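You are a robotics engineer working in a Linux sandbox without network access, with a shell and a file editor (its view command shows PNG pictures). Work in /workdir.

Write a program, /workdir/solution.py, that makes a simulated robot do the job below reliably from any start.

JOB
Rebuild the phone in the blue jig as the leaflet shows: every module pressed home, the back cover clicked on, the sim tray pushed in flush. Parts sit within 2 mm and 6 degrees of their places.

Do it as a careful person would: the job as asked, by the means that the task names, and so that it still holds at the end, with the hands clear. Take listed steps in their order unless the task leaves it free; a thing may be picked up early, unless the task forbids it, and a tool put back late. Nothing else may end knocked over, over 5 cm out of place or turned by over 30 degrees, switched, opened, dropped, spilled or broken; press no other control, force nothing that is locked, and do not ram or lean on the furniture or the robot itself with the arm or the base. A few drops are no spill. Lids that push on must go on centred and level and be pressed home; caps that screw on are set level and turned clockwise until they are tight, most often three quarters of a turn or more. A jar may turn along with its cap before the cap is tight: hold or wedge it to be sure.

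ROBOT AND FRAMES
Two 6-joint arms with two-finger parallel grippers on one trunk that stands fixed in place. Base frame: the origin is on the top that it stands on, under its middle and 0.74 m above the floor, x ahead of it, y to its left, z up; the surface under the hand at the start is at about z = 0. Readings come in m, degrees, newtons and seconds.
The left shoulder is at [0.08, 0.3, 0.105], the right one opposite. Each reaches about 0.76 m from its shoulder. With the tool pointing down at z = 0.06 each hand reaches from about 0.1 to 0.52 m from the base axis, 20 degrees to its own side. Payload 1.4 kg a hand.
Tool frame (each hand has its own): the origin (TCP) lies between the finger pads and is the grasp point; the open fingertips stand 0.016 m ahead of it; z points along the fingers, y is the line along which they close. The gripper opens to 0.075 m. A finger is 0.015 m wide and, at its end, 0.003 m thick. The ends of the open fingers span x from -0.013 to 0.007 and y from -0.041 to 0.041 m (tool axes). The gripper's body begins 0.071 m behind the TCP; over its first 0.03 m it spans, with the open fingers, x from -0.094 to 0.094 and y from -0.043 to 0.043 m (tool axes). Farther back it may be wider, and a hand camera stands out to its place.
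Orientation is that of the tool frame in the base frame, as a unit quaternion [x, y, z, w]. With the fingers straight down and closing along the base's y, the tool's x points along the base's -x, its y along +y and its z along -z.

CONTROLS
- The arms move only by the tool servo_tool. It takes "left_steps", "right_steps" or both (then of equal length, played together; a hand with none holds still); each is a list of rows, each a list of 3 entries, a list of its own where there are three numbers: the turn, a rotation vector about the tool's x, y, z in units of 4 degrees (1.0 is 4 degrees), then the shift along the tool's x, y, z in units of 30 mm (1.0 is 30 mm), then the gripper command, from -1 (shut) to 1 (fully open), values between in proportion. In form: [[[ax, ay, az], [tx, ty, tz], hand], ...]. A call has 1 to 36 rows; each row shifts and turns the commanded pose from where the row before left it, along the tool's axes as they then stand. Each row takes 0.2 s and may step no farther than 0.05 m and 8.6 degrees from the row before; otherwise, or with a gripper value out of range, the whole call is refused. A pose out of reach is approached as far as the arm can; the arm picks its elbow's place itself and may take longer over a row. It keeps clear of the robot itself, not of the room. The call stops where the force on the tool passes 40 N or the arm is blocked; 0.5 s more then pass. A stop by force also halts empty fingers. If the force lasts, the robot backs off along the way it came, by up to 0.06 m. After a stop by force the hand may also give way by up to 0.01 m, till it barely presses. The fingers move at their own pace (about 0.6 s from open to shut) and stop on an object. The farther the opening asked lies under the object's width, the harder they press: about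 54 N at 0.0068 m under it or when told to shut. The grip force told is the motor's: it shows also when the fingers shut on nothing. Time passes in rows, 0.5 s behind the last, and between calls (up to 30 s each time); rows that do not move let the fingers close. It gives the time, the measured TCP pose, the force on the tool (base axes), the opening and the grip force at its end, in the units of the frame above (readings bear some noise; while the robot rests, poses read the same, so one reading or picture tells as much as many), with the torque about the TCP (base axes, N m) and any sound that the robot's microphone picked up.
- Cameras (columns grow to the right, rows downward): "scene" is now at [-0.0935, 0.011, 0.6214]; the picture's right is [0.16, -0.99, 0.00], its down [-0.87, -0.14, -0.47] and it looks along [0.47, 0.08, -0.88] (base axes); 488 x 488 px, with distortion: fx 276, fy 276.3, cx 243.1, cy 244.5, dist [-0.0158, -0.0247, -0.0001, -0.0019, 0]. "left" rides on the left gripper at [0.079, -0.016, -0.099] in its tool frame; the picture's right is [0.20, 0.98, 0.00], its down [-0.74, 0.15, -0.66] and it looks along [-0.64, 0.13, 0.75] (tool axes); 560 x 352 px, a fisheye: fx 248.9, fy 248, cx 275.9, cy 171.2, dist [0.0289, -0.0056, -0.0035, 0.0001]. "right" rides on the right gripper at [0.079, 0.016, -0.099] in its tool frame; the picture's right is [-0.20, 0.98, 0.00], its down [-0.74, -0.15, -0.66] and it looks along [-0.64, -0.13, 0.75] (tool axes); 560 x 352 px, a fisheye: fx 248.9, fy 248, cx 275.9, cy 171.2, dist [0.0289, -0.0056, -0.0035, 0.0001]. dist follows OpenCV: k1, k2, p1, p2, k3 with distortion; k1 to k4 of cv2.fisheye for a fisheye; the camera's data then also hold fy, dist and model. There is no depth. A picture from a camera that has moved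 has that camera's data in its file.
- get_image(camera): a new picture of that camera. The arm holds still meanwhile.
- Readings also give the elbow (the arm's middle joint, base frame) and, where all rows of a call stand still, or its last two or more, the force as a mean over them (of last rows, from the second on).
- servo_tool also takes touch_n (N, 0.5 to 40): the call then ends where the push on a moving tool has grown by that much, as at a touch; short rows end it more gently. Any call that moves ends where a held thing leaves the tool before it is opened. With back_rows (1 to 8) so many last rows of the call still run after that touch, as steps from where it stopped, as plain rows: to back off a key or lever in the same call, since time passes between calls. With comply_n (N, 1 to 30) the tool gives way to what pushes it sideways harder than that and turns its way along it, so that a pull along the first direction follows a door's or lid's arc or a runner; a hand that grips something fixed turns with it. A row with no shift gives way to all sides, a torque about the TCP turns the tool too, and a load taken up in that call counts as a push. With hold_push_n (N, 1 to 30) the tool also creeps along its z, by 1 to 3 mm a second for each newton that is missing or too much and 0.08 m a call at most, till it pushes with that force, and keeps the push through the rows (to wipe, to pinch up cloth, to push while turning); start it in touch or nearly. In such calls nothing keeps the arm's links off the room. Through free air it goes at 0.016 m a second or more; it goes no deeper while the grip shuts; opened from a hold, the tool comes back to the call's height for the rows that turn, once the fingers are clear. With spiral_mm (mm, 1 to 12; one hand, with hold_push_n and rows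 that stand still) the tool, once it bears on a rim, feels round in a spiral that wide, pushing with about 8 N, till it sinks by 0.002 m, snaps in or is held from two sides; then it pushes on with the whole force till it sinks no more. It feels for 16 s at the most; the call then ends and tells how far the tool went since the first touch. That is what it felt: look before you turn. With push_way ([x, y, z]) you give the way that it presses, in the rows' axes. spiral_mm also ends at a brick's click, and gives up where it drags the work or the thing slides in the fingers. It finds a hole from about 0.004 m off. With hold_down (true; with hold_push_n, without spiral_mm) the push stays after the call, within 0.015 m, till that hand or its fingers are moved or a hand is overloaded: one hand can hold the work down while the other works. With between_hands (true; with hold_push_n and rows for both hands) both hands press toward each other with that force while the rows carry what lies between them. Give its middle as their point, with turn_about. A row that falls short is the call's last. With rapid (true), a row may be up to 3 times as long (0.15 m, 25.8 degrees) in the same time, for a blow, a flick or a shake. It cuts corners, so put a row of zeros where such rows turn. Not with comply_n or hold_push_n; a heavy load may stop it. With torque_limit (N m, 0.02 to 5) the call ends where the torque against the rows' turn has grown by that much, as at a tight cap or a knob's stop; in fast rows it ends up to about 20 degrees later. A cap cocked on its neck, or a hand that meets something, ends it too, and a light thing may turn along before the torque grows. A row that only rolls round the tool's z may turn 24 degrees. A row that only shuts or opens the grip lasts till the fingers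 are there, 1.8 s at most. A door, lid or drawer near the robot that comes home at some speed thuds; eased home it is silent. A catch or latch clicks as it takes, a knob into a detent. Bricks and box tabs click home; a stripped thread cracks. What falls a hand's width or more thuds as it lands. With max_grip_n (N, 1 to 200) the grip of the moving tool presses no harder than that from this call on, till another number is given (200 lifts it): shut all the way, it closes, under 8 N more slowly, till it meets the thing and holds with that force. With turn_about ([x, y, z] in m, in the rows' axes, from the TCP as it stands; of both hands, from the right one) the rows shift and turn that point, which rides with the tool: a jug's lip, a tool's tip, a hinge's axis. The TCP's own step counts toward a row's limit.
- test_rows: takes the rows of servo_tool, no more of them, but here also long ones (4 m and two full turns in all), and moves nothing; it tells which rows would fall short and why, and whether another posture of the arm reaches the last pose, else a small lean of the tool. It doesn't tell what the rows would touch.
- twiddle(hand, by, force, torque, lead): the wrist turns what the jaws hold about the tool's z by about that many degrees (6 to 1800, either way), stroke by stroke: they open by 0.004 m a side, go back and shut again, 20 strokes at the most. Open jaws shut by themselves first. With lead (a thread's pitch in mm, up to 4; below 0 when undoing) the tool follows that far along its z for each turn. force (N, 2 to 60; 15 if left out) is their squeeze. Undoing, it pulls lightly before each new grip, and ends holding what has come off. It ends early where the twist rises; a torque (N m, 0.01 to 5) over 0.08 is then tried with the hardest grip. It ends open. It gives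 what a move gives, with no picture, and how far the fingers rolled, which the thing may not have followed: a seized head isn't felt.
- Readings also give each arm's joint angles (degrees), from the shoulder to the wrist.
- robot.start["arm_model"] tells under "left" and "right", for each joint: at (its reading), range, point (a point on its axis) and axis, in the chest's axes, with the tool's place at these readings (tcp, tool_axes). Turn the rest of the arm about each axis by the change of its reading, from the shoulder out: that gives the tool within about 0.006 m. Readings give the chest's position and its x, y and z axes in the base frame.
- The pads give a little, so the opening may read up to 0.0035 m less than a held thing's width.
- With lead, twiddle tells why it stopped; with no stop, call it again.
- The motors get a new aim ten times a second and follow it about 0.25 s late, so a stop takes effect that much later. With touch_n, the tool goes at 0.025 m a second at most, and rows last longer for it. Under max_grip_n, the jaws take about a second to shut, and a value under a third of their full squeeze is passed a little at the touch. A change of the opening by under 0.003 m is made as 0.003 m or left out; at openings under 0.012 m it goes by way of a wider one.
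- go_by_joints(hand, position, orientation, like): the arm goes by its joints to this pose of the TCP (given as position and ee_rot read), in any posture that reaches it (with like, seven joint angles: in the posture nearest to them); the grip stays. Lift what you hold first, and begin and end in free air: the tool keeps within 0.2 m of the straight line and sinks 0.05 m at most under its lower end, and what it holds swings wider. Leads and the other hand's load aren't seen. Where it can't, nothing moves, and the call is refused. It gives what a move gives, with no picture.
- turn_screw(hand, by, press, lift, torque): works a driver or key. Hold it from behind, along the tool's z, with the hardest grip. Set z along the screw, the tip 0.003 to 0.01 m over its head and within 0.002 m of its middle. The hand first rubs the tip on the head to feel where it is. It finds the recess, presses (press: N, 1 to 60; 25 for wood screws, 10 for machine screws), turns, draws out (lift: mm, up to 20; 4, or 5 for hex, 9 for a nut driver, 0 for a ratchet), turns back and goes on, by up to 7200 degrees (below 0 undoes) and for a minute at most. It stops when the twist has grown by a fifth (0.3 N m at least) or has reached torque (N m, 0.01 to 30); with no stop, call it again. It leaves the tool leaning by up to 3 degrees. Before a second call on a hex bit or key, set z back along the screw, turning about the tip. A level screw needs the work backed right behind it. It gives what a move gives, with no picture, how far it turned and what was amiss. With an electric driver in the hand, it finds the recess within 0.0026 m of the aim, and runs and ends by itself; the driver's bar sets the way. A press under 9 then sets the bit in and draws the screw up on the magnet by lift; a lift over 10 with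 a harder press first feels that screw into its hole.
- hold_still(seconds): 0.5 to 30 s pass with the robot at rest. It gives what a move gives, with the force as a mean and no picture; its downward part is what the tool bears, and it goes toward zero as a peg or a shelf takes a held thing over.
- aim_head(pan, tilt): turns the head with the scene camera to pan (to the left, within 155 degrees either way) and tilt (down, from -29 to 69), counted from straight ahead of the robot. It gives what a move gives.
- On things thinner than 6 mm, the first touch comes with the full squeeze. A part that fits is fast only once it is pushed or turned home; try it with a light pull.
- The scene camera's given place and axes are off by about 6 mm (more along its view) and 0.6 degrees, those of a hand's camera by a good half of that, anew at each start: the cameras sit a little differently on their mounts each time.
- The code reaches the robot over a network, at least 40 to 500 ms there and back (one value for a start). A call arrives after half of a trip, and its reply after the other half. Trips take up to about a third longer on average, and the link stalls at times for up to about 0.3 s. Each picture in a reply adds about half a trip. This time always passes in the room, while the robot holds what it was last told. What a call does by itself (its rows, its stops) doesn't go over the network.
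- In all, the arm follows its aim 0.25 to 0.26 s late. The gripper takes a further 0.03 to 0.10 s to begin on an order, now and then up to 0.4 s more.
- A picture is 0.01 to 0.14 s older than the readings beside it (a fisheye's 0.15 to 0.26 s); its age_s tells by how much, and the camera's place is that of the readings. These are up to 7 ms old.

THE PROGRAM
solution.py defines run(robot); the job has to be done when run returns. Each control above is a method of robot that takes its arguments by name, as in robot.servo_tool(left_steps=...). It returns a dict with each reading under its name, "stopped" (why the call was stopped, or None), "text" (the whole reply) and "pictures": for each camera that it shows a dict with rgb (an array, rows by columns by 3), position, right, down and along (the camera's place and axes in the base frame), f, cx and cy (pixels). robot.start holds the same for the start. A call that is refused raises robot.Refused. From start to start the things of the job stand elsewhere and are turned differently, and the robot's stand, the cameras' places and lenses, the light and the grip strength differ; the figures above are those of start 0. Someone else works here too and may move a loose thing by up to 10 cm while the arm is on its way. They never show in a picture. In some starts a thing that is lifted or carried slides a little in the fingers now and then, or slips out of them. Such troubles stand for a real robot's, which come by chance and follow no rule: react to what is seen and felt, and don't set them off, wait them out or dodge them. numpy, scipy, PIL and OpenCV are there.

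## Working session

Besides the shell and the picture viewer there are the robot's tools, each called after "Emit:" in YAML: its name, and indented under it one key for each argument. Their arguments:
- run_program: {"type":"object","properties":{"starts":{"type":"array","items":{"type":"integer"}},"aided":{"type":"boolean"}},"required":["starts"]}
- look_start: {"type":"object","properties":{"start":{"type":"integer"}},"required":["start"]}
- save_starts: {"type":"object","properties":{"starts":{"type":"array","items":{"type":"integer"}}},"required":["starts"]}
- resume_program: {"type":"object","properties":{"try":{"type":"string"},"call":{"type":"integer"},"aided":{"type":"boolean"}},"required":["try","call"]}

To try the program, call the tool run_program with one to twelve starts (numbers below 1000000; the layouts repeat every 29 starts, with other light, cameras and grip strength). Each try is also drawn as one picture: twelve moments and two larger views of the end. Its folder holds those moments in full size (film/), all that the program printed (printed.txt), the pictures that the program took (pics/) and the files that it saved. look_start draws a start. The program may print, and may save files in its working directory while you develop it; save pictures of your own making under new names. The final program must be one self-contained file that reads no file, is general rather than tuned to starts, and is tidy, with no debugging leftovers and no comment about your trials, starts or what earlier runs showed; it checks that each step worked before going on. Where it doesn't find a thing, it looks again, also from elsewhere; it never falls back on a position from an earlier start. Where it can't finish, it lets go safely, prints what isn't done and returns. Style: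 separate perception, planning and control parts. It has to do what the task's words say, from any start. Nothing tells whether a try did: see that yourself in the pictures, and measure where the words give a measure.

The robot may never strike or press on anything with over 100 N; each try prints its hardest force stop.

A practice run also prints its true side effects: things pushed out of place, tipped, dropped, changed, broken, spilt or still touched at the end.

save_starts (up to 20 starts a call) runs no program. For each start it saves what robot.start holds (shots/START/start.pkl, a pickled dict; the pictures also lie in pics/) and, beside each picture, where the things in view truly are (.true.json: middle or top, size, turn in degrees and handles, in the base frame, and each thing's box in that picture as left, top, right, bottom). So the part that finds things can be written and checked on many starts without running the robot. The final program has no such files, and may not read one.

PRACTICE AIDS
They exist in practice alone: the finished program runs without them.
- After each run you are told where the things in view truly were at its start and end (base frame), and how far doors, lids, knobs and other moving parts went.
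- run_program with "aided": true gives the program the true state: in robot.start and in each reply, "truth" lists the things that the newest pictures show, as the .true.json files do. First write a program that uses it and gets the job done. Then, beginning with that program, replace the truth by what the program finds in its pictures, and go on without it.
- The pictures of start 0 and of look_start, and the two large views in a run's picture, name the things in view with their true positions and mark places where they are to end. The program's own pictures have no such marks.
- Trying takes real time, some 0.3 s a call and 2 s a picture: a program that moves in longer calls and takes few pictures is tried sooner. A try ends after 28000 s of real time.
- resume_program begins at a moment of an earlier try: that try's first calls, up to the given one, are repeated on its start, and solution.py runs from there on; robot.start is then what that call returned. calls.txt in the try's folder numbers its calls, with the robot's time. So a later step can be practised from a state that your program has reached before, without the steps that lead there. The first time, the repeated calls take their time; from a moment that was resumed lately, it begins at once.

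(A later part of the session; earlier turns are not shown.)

```bash
cd /workdir && cat src/e_estimate.py src/f_scene.py
```

```text
# ----------------------------------------------------------------------------
# Perception: where the arms and the fixtures truly are.
# ----------------------------------------------------------------------------

class Chain:
    """The joints of one arm, as the robot describes them. Works on stacks of angles."""

    ELBOW_UP = (0, 20, 95, 65, 90, 0)

    def __init__(self, model, chest):
        self.used = np.linalg.norm(model["axis"], axis=1) > 0.5
        self.at, self.limits = (np.array(model[key], float)[self.used] for key in ("at", "range"))
        self.points = (np.array(model["point"])[self.used] + chest) * 1000
        self.axes = np.array(model["axis"])[self.used]
        self.axes /= np.linalg.norm(self.axes, axis=1, keepdims=True)
        self.screws = np.zeros((6, 4, 4))
        self.screws[:, :3, :3] = np.cross(np.eye(3), self.axes[:, None])
        self.screws[:, :3, 3] = np.cross(self.points, self.axes)
        self.tool = np.eye(4)
        self.tool[:3, :3] = Rotation.from_matrix(np.transpose(model["tool_axes"])).as_matrix()
        self.tool[:3, 3] = np.add(model["tcp"], chest) * 1000
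        self.roll_centre = pose(carry(inverse(self.tool), self.points[5]) * (1, 1, 0))

    def links(self, angles):
        frames = [np.broadcast_to(np.eye(4), np.shape(angles)[:-1] + (4, 4))]
        for screw, turn in zip(self.screws, np.moveaxis(np.radians(angles - self.at), -1, 0)[..., None, None]):
            frames.append(frames[-1] @ (np.eye(4) + np.sin(turn) * screw + (1 - np.cos(turn)) * (screw @ screw)))
        return frames

    def forward(self, angles):
        return self.links(angles)[-1] @ self.tool

    def solve(self, goals, seed=None):
        """Angles that put the tool at the goals, limits aside; nan where there are none."""
        shape, goals = np.shape(goals)[:-2], np.reshape(goals, (-1, 4, 4))
        angles = np.zeros((len(goals), 6)) + (self.ELBOW_UP if seed is None else seed)
        if seed is None:
            reach = goals[:, :3, 3] - self.points[0]
            angles[:, 0] = self.axes[0, 2] * np.degrees(np.arctan2(reach[:, 1], reach[:, 0]))
            left = turn_of(np.linalg.inv(self.forward(angles)) @ goals)
            angles[:, 5] = left @ self.tool[:3, :3].T @ self.axes[5]
        for _ in range(20):
            frames = self.links(angles)
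            tool = frames[-1] @ self.tool
            error = np.c_[goals[:, :3, 3] - tool[:, :3, 3], turn_of(goals @ np.linalg.inv(tool))]
            if abs(error).max() < 1e-4:
                break
            columns = []
            for frame, point, axis in zip(frames, self.points, self.axes):
                axis, lever = frame[:, :3, :3] @ axis, tool[:, :3, 3] - (frame @ [*point, 1])[:, :3]
                columns.append(np.c_[np.radians(np.cross(axis, lever)), axis])
            slope = np.stack(columns, 1)
            step = np.linalg.solve(slope @ slope.transpose(0, 2, 1) + 1e-4 * np.eye(6), slope @ error[..., None])[..., 0]
            angles += step / np.maximum(abs(step).max(1, keepdims=True) / 25, 1)
        angles[abs(error).max(1) > 0.05] = np.nan
        return wrap(angles).reshape(shape + (6,))

    def room(self, angles):
        """Degrees to the nearest joint limit."""
        return np.nan_to_num(np.minimum(angles - self.limits[:, 0], self.limits[:, 1] - angles).min(-1), nan=-180)


class Estimate:
    """Kalman filter over the arms' errors and the fixtures' places. An arm has joint
    offsets, a shifted foot, a shifted tip, and play that changes with each move."""

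    ARM_DOUBT = np.r_[[1.5] * 3, [2.5] * 3, 3, 3, 3, 0.8, 0.8, 0.3, 1.5, 1.5, 1.5, 0.4, 0.4, 0.4]
    PLAY = np.array([0.5, 0.5, 0.3, 0.18, 0.18, 0.18])
    MOST_SURPRISE = 8.0

    def __init__(self, chains):
        self.chains = chains
        things = [*FIXTURES, *(part.name for part in LEAFLET_ORDER)]
        sizes = {**dict.fromkeys(chains, 24), **dict.fromkeys(things, 4)}
        ends = np.cumsum(list(sizes.values()))
        self.slots = {name: np.arange(end - size, end) for (name, size), end in zip(sizes.items(), ends)}
        self.state = np.zeros(ends[-1])
        self.covariance = np.diag(np.r_[np.tile(np.r_[self.ARM_DOUBT, self.PLAY], len(chains)), np.ones(4 * len(things))] ** 2)

    def put(self, fixture, place, doubt=10.0):
        """Start anew with a fixture at a place that is known to some mm."""
        slot = self.slots[fixture]
        self.state[slot] = place[0, 3], place[1, 3], 0, yaw_of(place)
        self.covariance[slot] = self.covariance[:, slot] = 0
        self.covariance[slot, slot] = np.square([doubt, doubt, 0.3, 2.5])

    def place(self, fixture, state=None):
        return flat_pose(*(self.state if state is None else state)[self.slots[fixture]])

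    def _errors(self, side, state=None):
        offsets, foot, tip, play = (self.state if state is None else state)[self.slots[side]].reshape(4, 6)
        base = pose(self.chains[side].points[0])
        return offsets, base @ pose(foot[:3], foot[3:]) @ inverse(base), TIP_IN_TOOL @ pose(*(tip + play).reshape(2, 3))

    def tip(self, side, angles, state=None):
        """True pose of the fingertips at these joint readings."""
        offsets, foot, tip = self._errors(side, state)
        return foot @ self.chains[side].forward(angles + offsets) @ tip

    def angles(self, side, tips):
        """Joint readings at which the fingertips truly are at these poses."""
        offsets, foot, tip = self._errors(side)
        return self.chains[side].solve(inverse(foot) @ np.asarray(tips) @ inverse(tip)) - offsets

    def stir(self, side, distance):
        """A move of this length renews the play, the more the longer it is."""
        play, kept = self.slots[side][-6:], np.exp(-(distance / 40) ** 2)
        self.state[play] *= kept
        self.covariance[play] *= kept
        self.covariance[:, play] *= kept
        self.covariance[play, play] += max(1 - kept ** 2, 0.5) * self.PLAY ** 2

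    def _linearise(self, side, angles, fixture, seen):
        def misfit(state):
            return twist_of(inverse(self.tip(side, angles, state)) @ self.place(fixture, state) @ seen)
        error, slope = misfit(self.state), np.zeros((6, len(self.state)))
        for index in np.r_[self.slots[side], self.slots[fixture]]:
            slope[:, index] = (misfit(self.state + 0.01 * (np.arange(len(self.state)) == index)) - error) / 0.01
        return error, slope

    def doubt(self, side, angles, fixture):
        """Standard deviations of the tip's shift and turn relative to a fixture."""
        _, slope = self._linearise(side, angles, fixture, inverse(self.place(fixture)) @ self.tip(side, angles))
        return np.sqrt(np.diag(slope @ self.covariance @ slope.T))

    def observe(self, side, angles, fixture, seen, noise):
        """Take in the tip's pose in a fixture's frame, with its covariance in the tip's axes.
        A pose far from the expected one means that the fixture has moved."""
        error, slope = self._linearise(side, angles, fixture, seen)
        surprise = np.sqrt(error @ np.linalg.solve(slope @ self.covariance @ slope.T + noise, error))
        self.surprise = surprise  # dev
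        if surprise > self.MOST_SURPRISE:
            self.put(fixture, self.place(fixture))
        before = self.state.copy()
        for _ in range(2):
            error, slope = self._linearise(side, angles, fixture, seen)
            error += slope @ (before - self.state)
            gain = self.covariance @ slope.T @ np.linalg.inv(slope @ self.covariance @ slope.T + noise)
            self.state = before - gain @ error
        self.covariance -= gain @ slope @ self.covariance
        self.covariance = (self.covariance + self.covariance.T) / 2


# ----------------------------------------------------------------------------
# Perception: what lies where.
# ----------------------------------------------------------------------------

WORK_AREA = (40, 640, -450, 500)
CELL = 4
SEARCH_RADIUS = 130.0
STEEPNESS = 2.15

# How far a part may be off in a look: shift and turn in its own axes.
LYING = (1.5, 1.5, 0.02, 0.05, 0.05, 4)
LANDED = (1.5, 1.5, 0.5, 3, 3, 5)
ASTRAY = (3, 3, 1, 2, 2, 8)
TUMBLED = (3, 3, 1, 10, 10, 10)
SLIDING = (3, 0.3, 0.1, 0.3, 1, 1)
HELD = (2.5, 0.1, 0.5, 0.2, 3, 0.3)  # in the tip's axes


@dataclass
class Whereabouts:
    """A part's pose on its `holder`: a fixture, a hand, or, where it lies loose, itself.
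    It is `astray` where it has come to lie by chance."""
    holder: str
    pose: np.ndarray
    astray: bool = False


@dataclass
class Sighting:
    """What a look showed: whether it found the fixture, and the part's pose on its holder if it found that."""
    fixture: bool
    part: np.ndarray = None


def square(centre, radius):
    return np.repeat(centre[:2], 2) + (-radius, radius, -radius, radius)


def cell_values(chart, places):
    """What a chart of the work area's cells holds at some places."""
    cells = ((places[..., :2] - WORK_AREA[::2]) / CELL).round().astype(int).clip(0, np.subtract(chart.shape[::-1], 1))
    return chart[cells[..., 1], cells[..., 0]]


def least_turned(part, place, like):
    """Of the poses in which a part looks the same, the one most like another."""
    turn = yaw_of(inverse(place) @ like)
    return place @ flat_pose(0, 0, 0, turn - wrap(turn, part.symmetry))


def alike(part, place, other, shift, turn):
    """Whether two poses of a part differ by less than a shift and a turn."""
    apart = twist_of(inverse(other) @ least_turned(part, place, other))
    return np.linalg.norm(apart[:3]) < shift and np.linalg.norm(apart[3:]) < turn


def lie_of(part, place):
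    """The way of lying that is nearest to a pose."""
    return min(part.lies, key=lambda lie: tilt_of(place @ inverse(lie)))


def come_to_rest(part, place, eye, relief):
    """One camera cannot tell near from far: slide a pose along the line of sight
    until the part bears on what is under it. Where it can lie level there, it does."""
    lie, middle = lie_of(part, place), (place @ part.centre)[:3, 3]
    level = flat_pose(*middle, yaw_of(place @ inverse(lie))) @ at_height(lie @ part.centre, 0) @ inverse(part.centre)
    ray = (middle - eye) / (eye[2] - middle[2])
    sinks = np.arange(-20, 20, 0.2)
    for frame in (level, place):
        points = carry(frame, part.skin) + sinks[:, None, None] * ray
        gaps = points[..., 2] - relief(points.reshape(-1, 3)).reshape(len(sinks), -1)
        free = gaps.min(1) > 0
        touches = np.flatnonzero(free[:-1] & ~free[1:])
        if len(touches) == 0:
            return place
        touch = touches[abs(sinks[touches]).argmin()]
        bearing = carry(lie, part.skin[gaps[touch] < 0.5])[:, :2]
        steady = 0.25 * carry(lie, part.skin)[:, :2].max(0).clip(0, 8)
        if frame is place or len(bearing) and (bearing.min(0) < -steady).all() and (bearing.max(0) > steady).all():
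            return pose(sinks[touch] * ray) @ frame


class Scene:
    GOOD_MATCH = 0.53

    def __init__(self, robot, estimate):
        self.robot, self.estimate = robot, estimate
        self.lens = Lens(robot.start["pictures"]["scene"])
        self.parts = {part: Whereabouts(part.rest, flat_pose(*part.post[:2], POST_TOP)) if part.rest else
                      Whereabouts(part.name, np.eye(4)) for part in LEAFLET_ORDER}
        self.head_turn = 0
        self.from_afar = {}
        self.room = np.zeros((1, 1))

    def solids_of(self, fixture, without=None):
        return FIXTURES.get(fixture, []) + [solid for part, where in self.parts.items()
                                            if where.holder == fixture and part is not without
                                            for solid in moved(part.solids, where.pose)]

    def place_of(self, part):
        return self.estimate.place(self.parts[part].holder) @ self.parts[part].pose

    def standing(self, part):
        """Names of the fixtures and of the parts that lie by themselves, one part aside."""
        return [*FIXTURES, *(other.name for other, where in self.parts.items() if where.holder == other.name != part.name)]

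    def surroundings(self, part):
        """Solids and place of everything that is known to be on the table, a part aside."""
        return [(self.solids_of(name, part), self.estimate.place(name)) for name in self.standing(part)]

    def relief(self, part):
        """A function that tells how high a part's surroundings are under some points."""
        groups = self.surroundings(part)
        return lambda points: np.max([surface(solids, carry(inverse(place), points)[:, :2]) for solids, place in groups], 0)

    def note(self, part, place, holders=FIXTURES):
        """Record that a part lies astray at a place, on one of these fixtures or by itself."""
        for holder in holders:
            if (abs((inverse(self.estimate.place(holder)) @ place)[:2, 3]) < FIXTURES[holder][0].cage[-1, :2] + 10).all():
                break
        else:
            holder = part.name
            self.estimate.put(holder, place, 3.0)
            self.from_afar.pop(holder, None)
        self.parts[part] = Whereabouts(holder, inverse(self.estimate.place(holder)) @ place, True)

    def follow(self, part, seen, eye):
        """Take in a measured pose of a part on its holder. A part on its post is held to be
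        exactly in place unless it is clearly not."""
        where = self.parts[part]
        if where.astray and where.holder in FIXTURES:
            holder = self.estimate.place(where.holder)
            seen = inverse(holder) @ come_to_rest(part, holder @ seen, eye, self.relief(part))
        if where.astray or not alike(part, seen, where.pose, 1.2, 7):
            where.pose = least_turned(part, seen, where.pose)

    def follow_slide(self, part, seen, eye):
        """Take in a held part's measured pose if it has clearly slid. Only the shift across the line of sight shows."""
        where = self.parts[part]
        ray = (where.pose[:3, 3] - eye) * (1, 0, 1)
        log("drift", (seen - where.pose)[:3, 3], turn_of(seen @ inverse(where.pose)))
        seen = pose(ray * (ray @ (where.pose - seen)[:3, 3]) / (ray @ ray)) @ seen
        if not alike(part, seen, where.pose, 1.6, 8):
            log("ADOPT", (seen - where.pose)[:3, 3])
            where.pose = seen

    def overview(self, turn=0):
        """A picture from the scene camera, with the head turned so far from where it began."""
        if turn != self.head_turn:
            pan, tilt = self.robot.start["head pan, tilt"]
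            self.robot.aim_head(pan=pan + turn, tilt=tilt)
            self.head_turn = turn
        return self.robot.get_image(camera="scene")["pictures"]["scene"]

    def bare_table(self, picture):
        """Which cells of the work area show nothing but the table in a picture of the scene camera."""
        seen, inside, _ = top_view(self.lens, picture["rgb"].astype(np.float32), camera_pose(picture), WORK_AREA, 0, CELL)
        hue = np.log(soften(seen, 0.8) + 20)
        hue -= hue.mean(-1, keepdims=True)
        return inside & (np.linalg.norm(hue - np.median(hue[inside], 0), axis=-1) < 0.13)

    def find_from_afar(self, picture, solids, before=None):
        """Where a large thing stands in a picture of the scene camera, if it shows: near where it
        stood `before`, or anywhere. Unlike its likeness on the leaflet, it has bare table around it."""
        area = WORK_AREA if before is None else square(before[:3, 3], SEARCH_RADIUS)
        image, camera, bare = picture["rgb"].astype(np.float32), camera_pose(picture), self.bare_table(picture)
        height = np.median([solid.points[:, 2].mean() for solid in solids])
        around = np.pad(rounded(*np.ptp(solids[0].points, axis=0)[:2] + 36, 30, 8), ((0, 0), (0, 1)))
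        found = []
        for x, y, yaw, score in propose_places(self.lens, image, camera, solids, area, min(height, 16), 3, 3):
            if score > 0.3 and cell_values(bare, carry(flat_pose(x, y, 0, yaw), around)).mean() > 0.25:
                body = Body(solids, inverse(camera) @ flat_pose(x, y, 0, yaw), (8, 8, 0.5, 0.1, 0.1, 5))
                align_body(self.lens, image, [body], body, 5, 1)
                fit_bodies(self.lens, image, [body], 5)
                log("afar", round(score, 2), round(body.match, 2), (camera @ body.pose)[:2, 3].round())
                unturned = before is not None and abs(wrap(yaw - yaw_of(before))) < 60
                if body.match > (0.45 if unturned else 0.7):
                    found.append((score + body.match + 0.1 * unturned, camera @ body.pose))
        return max(found, key=lambda entry: entry[0])[1] if found else None

    def survey(self, picture, names):
        """Look for large things in a picture of the scene camera, and start anew with those
        that have moved since the last time. Returns the ones that do not show."""
        missing = []
        for name in names:
            before = self.from_afar.get(name)
            place = self.find_from_afar(picture, self.solids_of(name), before)
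            if place is None:
                missing.append(name)
                continue
            if before is None or (abs(twist_of(inverse(before) @ place)) > (4, 4, 9, 9, 9, 2)).any():
                self.estimate.put(name, place)
            self.from_afar[name] = place
        return missing

    def covered(self, holders, margin):
        """Which cells of the work area lie within a margin of these fixtures or loose parts."""
        cells = np.stack(np.meshgrid(np.arange(*WORK_AREA[:2], CELL), np.arange(*WORK_AREA[2:], CELL)), -1)
        places = [(self.estimate.place(name), self.solids_of(name)[0].cage[-1, :2]) for name in holders]
        return np.any([(abs((cells - place[:2, 3]) @ place[:2, :2]) < half + margin).all(-1) for place, half in places], 0)

    def chart(self, picture):
        """Note how far each cell is from the unknown things on the table; inside them it counts below zero."""
        known = self.bare_table(picture) | self.covered(filter(self.solids_of, self.from_afar), 15)
        outside, inside = (cv2.distanceTransform(mask.astype(np.uint8), cv2.DIST_L2, 5) for mask in (known, ~known))
        self.room = (outside - inside) * CELL

    def skyline(self, places):
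        """How high the unknown things beyond the arms' feet may be, if they are as steep as the leaflet."""
        return STEEPNESS * (12 - cell_values(self.room, places)) * (places[..., 0] > 300)

    def clearance(self, part, places):
        """How far table places are from everything but a part."""
        free = (self.room > 0) & ~self.covered(self.standing(part), 0)
        return cell_values(cv2.distanceTransform(np.pad(np.uint8(free), 1), cv2.DIST_L2, 5)[1:-1, 1:-1] * CELL, places)

    def calibrate(self, hand, image):
        """Find the open fingers in a picture of their own camera."""
        fingers = Body(finger_solids(hand.opening), hand.mount, (5, 5, 5, 0.3, 0.3, 0.3), (0, 0, -10))
        palm = Body(PALM, hand.mount, mask=True)
        for reach, scale in ((24, 2), (6, 1)):
            align_body(hand.lens, image, [fingers, palm], fingers, reach, scale)
            palm.pose = fingers.pose
        fit_bodies(hand.lens, image, [fingers, palm], 8)
        if fingers.match > 0.75:
            hand.mount = fingers.pose
        return fingers.match > 0.75

    def _orient(self, hand, image, fixture, part, expected=True):
        """Fit a fixture to a hand's picture, and learn from that where the hand is. A part on it
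        or in the hand is drawn where it is `expected`. Returns the fixture, the fingers and that part."""
        place, where = self.estimate.place(fixture), self.parts.get(part)
        apart = part is not None and fixture != part.name
        doubt = self.estimate.doubt(hand.side, hand.angles, fixture)
        shift, turn = max(2.0, 2 * doubt[:3].max()), max(1.0, 2 * doubt[3:].max())
        anchor = Body(self.solids_of(fixture, part if apart else None), inverse(hand.camera) @ place,
                      (shift,) * 3 + (turn,) * 3, (inverse(place) @ hand.tip)[:3, 3])
        bodies = [anchor, Body(finger_solids(hand.opening, 0.3) + PALM, hand.mount, mask=True)]
        if apart and expected and where.holder == hand.side:
            bodies.append(Body(part.solids, hand.mount @ where.pose))
        for reach, scale in ((60, 3), (16, 2), (6, 1))[0 if shift > 9 else 1 if shift > 3 else 2:]:
            align_body(hand.lens, image, bodies, anchor, reach, scale)
        if apart and expected and where.holder == fixture:
            bodies.append(Body(part.solids, anchor.pose @ where.pose))
        fit_bodies(hand.lens, image, bodies, 5)
        if anchor.match > self.GOOD_MATCH:
            seen = inverse(anchor.pose) @ hand.mount
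            axes = np.kron(np.eye(2), seen[:3, :3])
            noise = 9 * axes.T @ anchor.covariance @ axes + 0.04 ** 2 * np.eye(6)
            self.estimate.observe(hand.side, hand.angles, fixture, seen, noise)
        anchor.freedom = None
        self.last = image, bodies  # dev
        return bodies

    def _measure(self, hand, image, bodies, subject):
        """Fit one body among others to a hand's picture. Returns whether it is there."""
        if max(subject.freedom[:2]) > 2:
            align_body(hand.lens, image, bodies, subject, 7, 1)
        fit_bodies(hand.lens, image, bodies, 6)
        subject.evidence = weigh_evidence(hand.lens, image, bodies, subject)
        return subject.match > 0.45 and subject.evidence > 0.1

    def look(self, hand, fixture, part=None, freedom=None):
        """Take a picture with a hand's camera, learn from it where the hand is relative to
        a fixture, and measure a part that is on that fixture or in the hand."""
        image = hand.picture()
        bodies = self._orient(hand, image, fixture, part)
        sighting = Sighting(bodies[0].match > self.GOOD_MATCH)
        if len(bodies) > 2:
            where, subject = self.parts[part], bodies[2]
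            holder = hand.mount if where.holder == hand.side else bodies[0].pose
            subject.pose, subject.freedom = holder @ where.pose, freedom
            if self._measure(hand, image, bodies, subject):
                sighting.part = inverse(holder) @ subject.pose
        elif sighting.fixture and part is not None:
            sighting.part = self.parts[part].pose
        return sighting

    def sticks_out(self, hand, part):
        """Whether a picture from above shows the tray sticking out of its slot, by a millimetre or more."""
        image = hand.picture()
        bodies = self._orient(hand, image, "jig", part, False)
        places = [flat_pose(*part.seat) @ pose((-out, 0, 0)) for out in np.arange(1.5, 24)]
        trays = [Body(part.solids, bodies[0].pose @ place) for place in places]
        evidence = [weigh_evidence(hand.lens, image, bodies + [tray], tray) for tray in trays]
        log("protrusion", np.round(evidence, 2))
        out = max(evidence) > 0.28
        self.parts[part] = Whereabouts("jig", places[np.argmax(evidence)] if out else flat_pose(*part.seat))
        return out

    def search(self, hand, part, centre):
        """Where a part lies face up near a place in a picture of a hand's camera, if it shows."""
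        image = hand.picture()
        nearest = min(FIXTURES, key=lambda name: np.linalg.norm(self.estimate.place(name)[:2, 3] - centre[:2]))
        fingers = self._orient(hand, image, nearest, part, False)[1]
        camera, relief = hand.camera, self.relief(part)
        known = [Body(solids, inverse(camera) @ place) for solids, place in self.surroundings(part)] + [fingers]
        drawn = Drawing(hand.lens, known, (slice(0, hand.lens.height), slice(0, hand.lens.width))).paint()
        strange = (image + 20) * ((np.float32(COLOURS["table"]) + 20) / (soften(drawn, 0.8) + 20)) ** 0.7 - 20
        area = square(centre, SEARCH_RADIUS)
        cell = np.clip(part.size.max() / 30, 0.8, 2.5)
        found = []
        for ground in (3, DECK):
            for x, y, yaw, _ in propose_places(hand.lens, strange, camera, part.solids, area, ground + part.top, cell, 5):
                place = come_to_rest(part, flat_pose(x, y, ground, yaw), camera[:3, 3], relief)
                if abs(place[2, 3] - ground) < 16 and place[2, 3] <= DECK + 8:
                    subject = Body(part.solids, inverse(camera) @ place, TUMBLED)
                    if self._measure(hand, image, known + [subject], subject):
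                        found.append(subject)
        log("search", [(round(body.match, 2), round(body.evidence, 2), (camera @ body.pose)[:3, 3].round(), round(yaw_of(camera @ body.pose)), round(tilt_of(camera @ body.pose))) for body in found])
        found = [body for body in found if body.match > 0.6 and body.evidence > 0.25 and body.match + body.evidence > 1.0]
        if not found:
            return None
        best = max(found, key=lambda body: body.match + body.evidence)
        return come_to_rest(part, camera @ best.pose, camera[:3, 3], relief)
```

```bash
cd /workdir && cat src/g_plan.py src/h_control.py
```

```text
# ----------------------------------------------------------------------------
# Planning: which hand takes a part, and how.
# ----------------------------------------------------------------------------

class Trouble(Exception):
    """A step did not work."""


TRAVEL_HEIGHT = 52.0
SEARCH_HEIGHT = 80.0
LEAST_ROOM = 3.0
LEAST_OVERLAP = 1.4
LETTING_GO = 4.0
PROUD = 1.2  # how high a part that snaps in rests until it is pressed
PARKING = {"left": hand_pose((245, 330, 145), 0, 15), "right": hand_pose((245, -330, 145), 0, 15)}


@dataclass
class Grasp:
    """A hand, which of a part's grips it uses, its tip's pose in the part's frame, the part's width
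    between the fingers, how much higher they could hold it, and their opening as they come down."""
    side: str
    kind: int
    pose: np.ndarray
    width: float
    spare: float
    cost: float
    opening: float = WIDEST

    def likeness(self, other):
        """What it costs to try this after another one has failed."""
        return 4 * (self.kind == other.kind) + 6 * (np.linalg.norm(turn_of(inverse(self.pose) @ other.pose)) < 8)


def leaning_pose(point, yaw, pitch):
    """Tip pose whose lower corner is at the point's height."""
    return raised(hand_pose(point, yaw, pitch), 0.4 * TIP_LENGTH * abs(np.sin(np.radians(pitch))))


def headroom(relief, tip, narrowest, widest):
    """How far a tip pose must be raised for the fingers to clear the relief at these openings."""
    points = []
    for height in (0, 1, 2, 4, 7, 11, 16, 22, 30):
        along = np.arange(TIP_LENGTH / 2, -TIP_LENGTH / 2 - 0.9 * height - 0.1, -0.75)
        across = np.arange(narrowest / 2 + 0.3, widest / 2 + 3.5 + 0.19 * height, 0.5)
        points.append(np.stack(np.meshgrid(along, np.r_[across, -across], -height), -1).reshape(-1, 3))
    points = carry(tip, np.vstack(points))
    return float((relief(points) - points[:, 2]).max())


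def strain(scene, side, tips):
    """Cost of working at each set of tip poses, for the arm and for the gripper's nearness to tall things.
    It is infinite where a pose is out of reach, at its own height or at that of travel."""
    tips = np.array([[[tip, at_height(tip, max(TRAVEL_HEIGHT, tip[2, 3]))] for tip in row] for row in tips])
    angles = scene.estimate.angles(side, tips)
    room = scene.estimate.chains[side].room(angles).min((1, 2))
    stretch = np.nan_to_num(np.clip(85 - angles[..., 2], 0, None)).max((1, 2))
    body = (GRIPPER_BODY @ np.swapaxes(tips[:, :, 0, :3, :3], -1, -2)) + tips[:, :, :1, :3, 3]
    crowding = (scene.skyline(body) - body[..., 2]).clip(0, 100).max((1, 2))
    return np.where(room < LEAST_ROOM, np.inf, 0.15 * stretch + np.clip(8 - room, 0, None) + 0.3 * crowding)


def grasps(scene, part, places):
    """The ways to hold a part at all of these places, best first."""
    ways = []
    for rank, grip in enumerate(part.grips):
        flank = carry(flat_pose(*grip.point, grip.yaws[0]), (0, grip.width / 2 - 0.4, 0))
        spare = part.height(flank) - grip.point[2] - LEAST_OVERLAP
        ways += [(rank, leaning_pose(grip.point, yaw, pitch), grip.width, spare, 10 * rank + 0.8 * abs(pitch - grip.pitches[0]))
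                 for yaw in grip.yaws for pitch in grip.pitches]
    found = []
    for side in PARKING:
        costs = strain(scene, side, [[place @ way[1] for place in places] for way in ways])
        found += [Grasp(side, *way[:4], way[4] + cost) for way, cost in zip(ways, costs) if cost < np.inf]
    return sorted(found, key=lambda grasp: grasp.cost)


def with_room(grasp, place, relief):
    """A grasp raised and narrowed until the fingers clear what is around the part; None if they cannot."""
    options = []
    for gap, handicap in ((8 + 0.1 * grasp.width, 0), (LETTING_GO, 0.5)):
        opening = min(grasp.width + gap, WIDEST)
        lift = max(headroom(relief, place @ grasp.pose, grasp.width, opening), 0)
        options.append((lift + handicap, lift, opening))
    _, lift, opening = min(options)
    if lift > grasp.spare:
        return None
    return replace(grasp, pose=raised(grasp.pose, lift), spare=grasp.spare - lift, opening=opening)


def viewpoints(scene, centre):
    """Hands and tip poses from which to search around a place, the easiest and most different first."""
    found = []
    for yaw in range(-180, 180, 45):
        tips = [flat_pose(*centre[:2], 0, yaw) @ hand_pose((-back, 0, SEARCH_HEIGHT), 0, pitch)
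                for back, pitch in ((10, -20), (35, -10), (60, 0), (110, 0))]
        options = [(cost + 3 * rank, side, rank) for side in PARKING
                   for rank, cost in enumerate(strain(scene, side, [[tip] for tip in tips]))]
        cost, side, rank = min(options)
        if cost < np.inf:
            found.append((cost + 10 * (yaw % 90 > 0), side, tips[rank]))
    return [entry[1:] for entry in sorted(found, key=lambda entry: entry[0])]


def stopovers(scene, part, here, seat):
    """Free places on the table to set a part down and take it anew, best first."""
    outline = np.array([(x, y, 0) for x in np.linspace(-0.5, 0.5, 5) for y in np.linspace(-0.5, 0.5, 9)]) * part.size
    shifts = sorted(np.mgrid[-300:301:15, -300:301:15].reshape(2, -1).T, key=np.linalg.norm)
    found = []
    for turn in (45, -45, 75, -75, 110, -110, 0):
        places = [flat_pose(*(here[:2, 3] + shift), 0, yaw_of(here) + turn) for shift in shifts]
        room = scene.clearance(part, np.array([carry(place, outline) for place in places])).min(1)
        for place in [place for place, free in zip(places, room) if free > 20][:60:6]:
            legs = [grasps(scene, part, ends) for ends in ((here, place), (place, seat))]
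            if all(legs):
                found.append((legs[0][0].cost + legs[1][0].cost + 0.05 * np.linalg.norm(place[:2, 3] - here[:2, 3]), place))
    return [place for _, place in sorted(found, key=lambda entry: entry[0])]


def release_height(part, grasp, tip, relief):
    """How far over its seat to let a part go, so that neither it nor the opening fingers knock on the phone."""
    touching = max(DECK - part.seat[2], PROUD * part.snaps)
    return max(headroom(relief, tip, grasp.width, grasp.width + LETTING_GO) + 2.3, touching + 2 + part.size.max() / 70)


def pressing_pose(tip, point, solids):
    """A tip pose, moved so that the lowest spot of the shut fingers bears on the solids over a point."""
    spot = (*point[:2], surface(solids, np.array([point[:2]], float))[0])
    corner = 0.4 * TIP_LENGTH * np.sign(tip[2, 0].round(1)) * tip[:3, 0]
    return pose(spot + corner - tip[:3, 3]) @ tip


def pushing_poses(seat):
    """Tip poses at which the back of the shut fingers, held upright, has pushed the tray home."""
    end = carry(seat, (-SIM_TRAY.size[0] / 2, 0, -3.5))
    return [hand_pose(end, yaw_of(seat) + yaw, pitch) @ pose((TIP_LENGTH / 2, 0, 0))
            for pitch in (46, 50) for yaw in (0, 15, -15, 30, -30)]


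def overlooking_poses(seat):
    """Tip poses from which the camera looks down on the tray's outer end."""
    end = carry(seat, (-SIM_TRAY.size[0] / 2, 0, 0))
    return [hand_pose((*end[:2], TRAVEL_HEIGHT), yaw_of(seat) + yaw, pitch)
            for pitch in (0, 15) for yaw in (0, 25, -25, 50, -50)]


# ----------------------------------------------------------------------------
# Control: one hand, moved in true coordinates.
# ----------------------------------------------------------------------------

class Hand:
    """The soft joints trail their command by a `slack`, which is tracked and allowed for.
    The first joint, which bears no weight, also trails its motor by some backlash."""

    ROWS_PER_CALL = 36
    BLOCKED = 4.0
    BACKLASH = 0.13
    USUAL_SLACK = np.array([0.24, 0.3, 0.15, 0.1, 0.07, 0.08])
    STIFFNESS = np.array([24.4, 24.4, 24.4, 12.0, 12.0, 12.0])
    MOST_SLACK = np.array([0.7, 1.0, 1.0, 0.8, 0.5, 0.5])

    def __init__(self, robot, side, estimate):
        self.robot, self.side, self.estimate = robot, side, estimate
        self.chain = estimate.chains[side]
        self.sounds = []
        self._read(robot.start, robot.start[f"{side}_joint angles"][0])
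        self.slack = np.zeros(6)
        picture = robot.start["pictures"][side]
        self.lens = Lens(picture)
        self.mount = inverse(camera_pose(picture)) @ self.chain.forward(self.angles) @ TIP_IN_TOOL
        self.asked_opening = self.opening

    def _read(self, reply, swing):
        tool = np.eye(4)
        tool[:3, :3] = Rotation.from_quat(reply[f"{self.side}_ee_rot"]).as_matrix()
        tool[:3, 3] = np.multiply(reply[f"{self.side}_position"], 1000)
        self.angles = self.chain.solve(tool, np.array(reply[f"{self.side}_joint angles"])[self.chain.used])
        self.angles[0] += np.clip(swing - self.angles[0], -self.BACKLASH, self.BACKLASH)
        self.opening, self.squeeze = reply[f"{self.side}_opening"] * 1000, reply[f"{self.side}_grip_force"]
        self.sounds += [sound for sound in ("snap", "pop") if sound in (reply.get("heard") or "")]

    @property
    def tip(self):
        return self.estimate.tip(self.side, self.angles)

    @property
    def camera(self):
        return self.tip @ inverse(self.mount)

    def picture(self):
        return self.robot.get_image(camera=self.side)["pictures"][self.side]["rgb"].astype(np.float32)

    def _rows(self, commands):
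        grip = float(np.clip(2 * self.asked_opening / WIDEST - 1, -1, 1))
        tools = self.chain.forward(np.array([self.angles + self.slack, *commands]))
        return {f"{self.side}_steps": [[(turn_of(step) / 4).tolist(), (step[:3, 3] / 30).tolist(), grip]
                                       for step in np.linalg.inv(tools[:-1]) @ tools[1:]]}

    def _play(self, commands, **options):
        """Run through joint commands, one to a row. Returns why it stopped early, if it did."""
        for first in range(0, len(commands), self.ROWS_PER_CALL):
            batch = commands[first:first + self.ROWS_PER_CALL]
            swing = self.angles[0]
            for command in batch:
                swing = np.clip(swing, command[0] - 3 * self.BACKLASH, command[0] + 3 * self.BACKLASH)
            reply = self.robot.servo_tool(**self._rows(batch), **options)
            self._read(reply, swing)
            if reply["stopped"] or "out of reach" in reply["text"]:
                self.slack = np.zeros(6)
                return reply["stopped"] or "out of reach"
            self.slack = batch[-1] - self.angles
        return None

    def _path(self, tips, pace, turning=7):
        """Joint angles that take the wrist along straight lines, turning the way that the joints allow."""
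        ends = self.estimate.angles(self.side, tips)
        if np.isnan(ends).any():
            raise Trouble(f"the {self.side} hand cannot reach so far")
        path = [self.angles]
        for end in ends:
            samples = self.chain.forward(np.linspace(path[-1], end, 9))
            steps = np.linalg.inv(samples[:-1]) @ samples[1:]
            length, turn = (8 * np.linalg.norm(part, axis=1).max() for part in (steps[:, :3, 3], turn_of(steps)))
            seeds = np.linspace(path[-1], end, int(max(length / pace, turn / turning)) + 2)
            line = self.chain.forward(seeds)
            guide = np.c_[(line @ self.chain.roll_centre)[:, :2, 3], line[:, 2, 3]]
            line[:, :3, 3] += np.linspace(guide[0], guide[-1], len(line)) - guide
            angles = self.chain.solve(line, seeds)
            path += list(np.where(np.isnan(angles), seeds, angles)[1:])

    def _lead(self, path):
        """Commands for a path: each joint is led by the slack that its direction takes."""
        slack, commands = self.slack.clip(-self.MOST_SLACK, self.MOST_SLACK), []
        for before, angles in zip(path, path[1:]):
            change = angles - before
            slack = slack + (np.sign(change) * self.USUAL_SLACK - slack) * np.minimum(abs(change) / 0.08, 1)
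            commands.append(angles + slack)
        return commands

    def can_reach(self, *tips):
        """Ask the robot whether the arm gets through these poses without meeting itself."""
        path = self._path(tips, 400, 40)[1:]
        return "fall short" not in self.robot.test_rows(**self._rows(path))["text"]

    def move(self, *tips, opening=None, pace=30.0, free=True):
        """Move through true tip poses. A move through `free` air also corrects the tracked slack."""
        if opening is not None:
            self.asked_opening = opening
        step = twist_of(inverse(self.tip) @ tips[-1])
        self.estimate.stir(self.side, np.linalg.norm(step[:3]) + 2 * np.linalg.norm(step[3:]))
        path = self._path(tips, pace)
        commands = self._lead(path)
        stopped = self._play(commands + commands[-1:])
        if stopped:
            raise Trouble(f"the {self.side} hand did not get through: {stopped}")
        if free:
            self.slack += 0.3 * (commands[-1] - path[-1] - self.slack)
            self.slack = self.slack.clip(-self.MOST_SLACK, self.MOST_SLACK)

    def miss(self, goal):
        """How far the tip is off a goal: sideways, and in height."""
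        offset = self.tip[:3, 3] - goal[:3, 3]
        return np.linalg.norm(offset[:2]), abs(offset[2])

    def settle(self, goal, tolerance, tries=8):
        """Move to a goal and correct by the readings until it is met (sideways, and in height)."""
        for moves in range(tries):
            if np.less(self.miss(goal), tolerance).all():
                break
            log("MISS", moves, np.round(self.miss(goal), 1)) if moves and max(self.miss(goal)) > 2.2 else None
            if moves >= 2 and max(self.miss(goal)) > self.BLOCKED:
                raise Trouble(f"something is in the {self.side} hand's way")
            self.move(goal, pace=6)

    def grip(self, opening, force=None, ease=0.0):
        """Move the fingers alone. The arm gives up a share `ease` of its slack, so as not to creep or press on."""
        self.asked_opening = opening
        self.estimate.stir(self.side, 5)
        command = self.angles + (1 - ease) * self.slack
        self._play([command] * (4 if force else 1), **({"max_grip_n": force} if force else {}))

    def close_on(self, width, force):
        """Shut the fingers. Returns whether they hold something of this width, which the pads narrow a little."""
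        for ease in (0.7, 0, 0):
            self.grip(0, force, ease)
            if self.squeeze > force / 3:
                break
        return abs(self.opening - width + 0.7) < 1.5

    def push(self, forces, until=None):
        """Push on what the tip touches with one force after another, then ease off.
        With `until`, stop as soon as that sound is heard, and return whether it was the last one."""
        base, heard = self.angles + self.slack, len(self.sounds)
        tips = self.chain.forward(self.angles + 0.01 * np.eye(7, 6)) @ TIP_IN_TOOL
        commands = base + forces @ (tips[:6, :3, 3] - tips[6, :3, 3]).T / 0.01 / self.STIFFNESS
        for batch in commands[:, None] if until else [commands]:
            ramps = zip([self.angles + self.slack, *batch], batch)
            stopped = self._play([row for before, after in ramps for row in ((before + after) / 2, after, after)])
            if stopped or until in self.sounds[heard:]:
                break
        if not stopped:
            self._play(list(np.linspace(self.angles + self.slack, base, 5)[1:]) + [base])
        return self.sounds[heard:][-1:] == [until]
```

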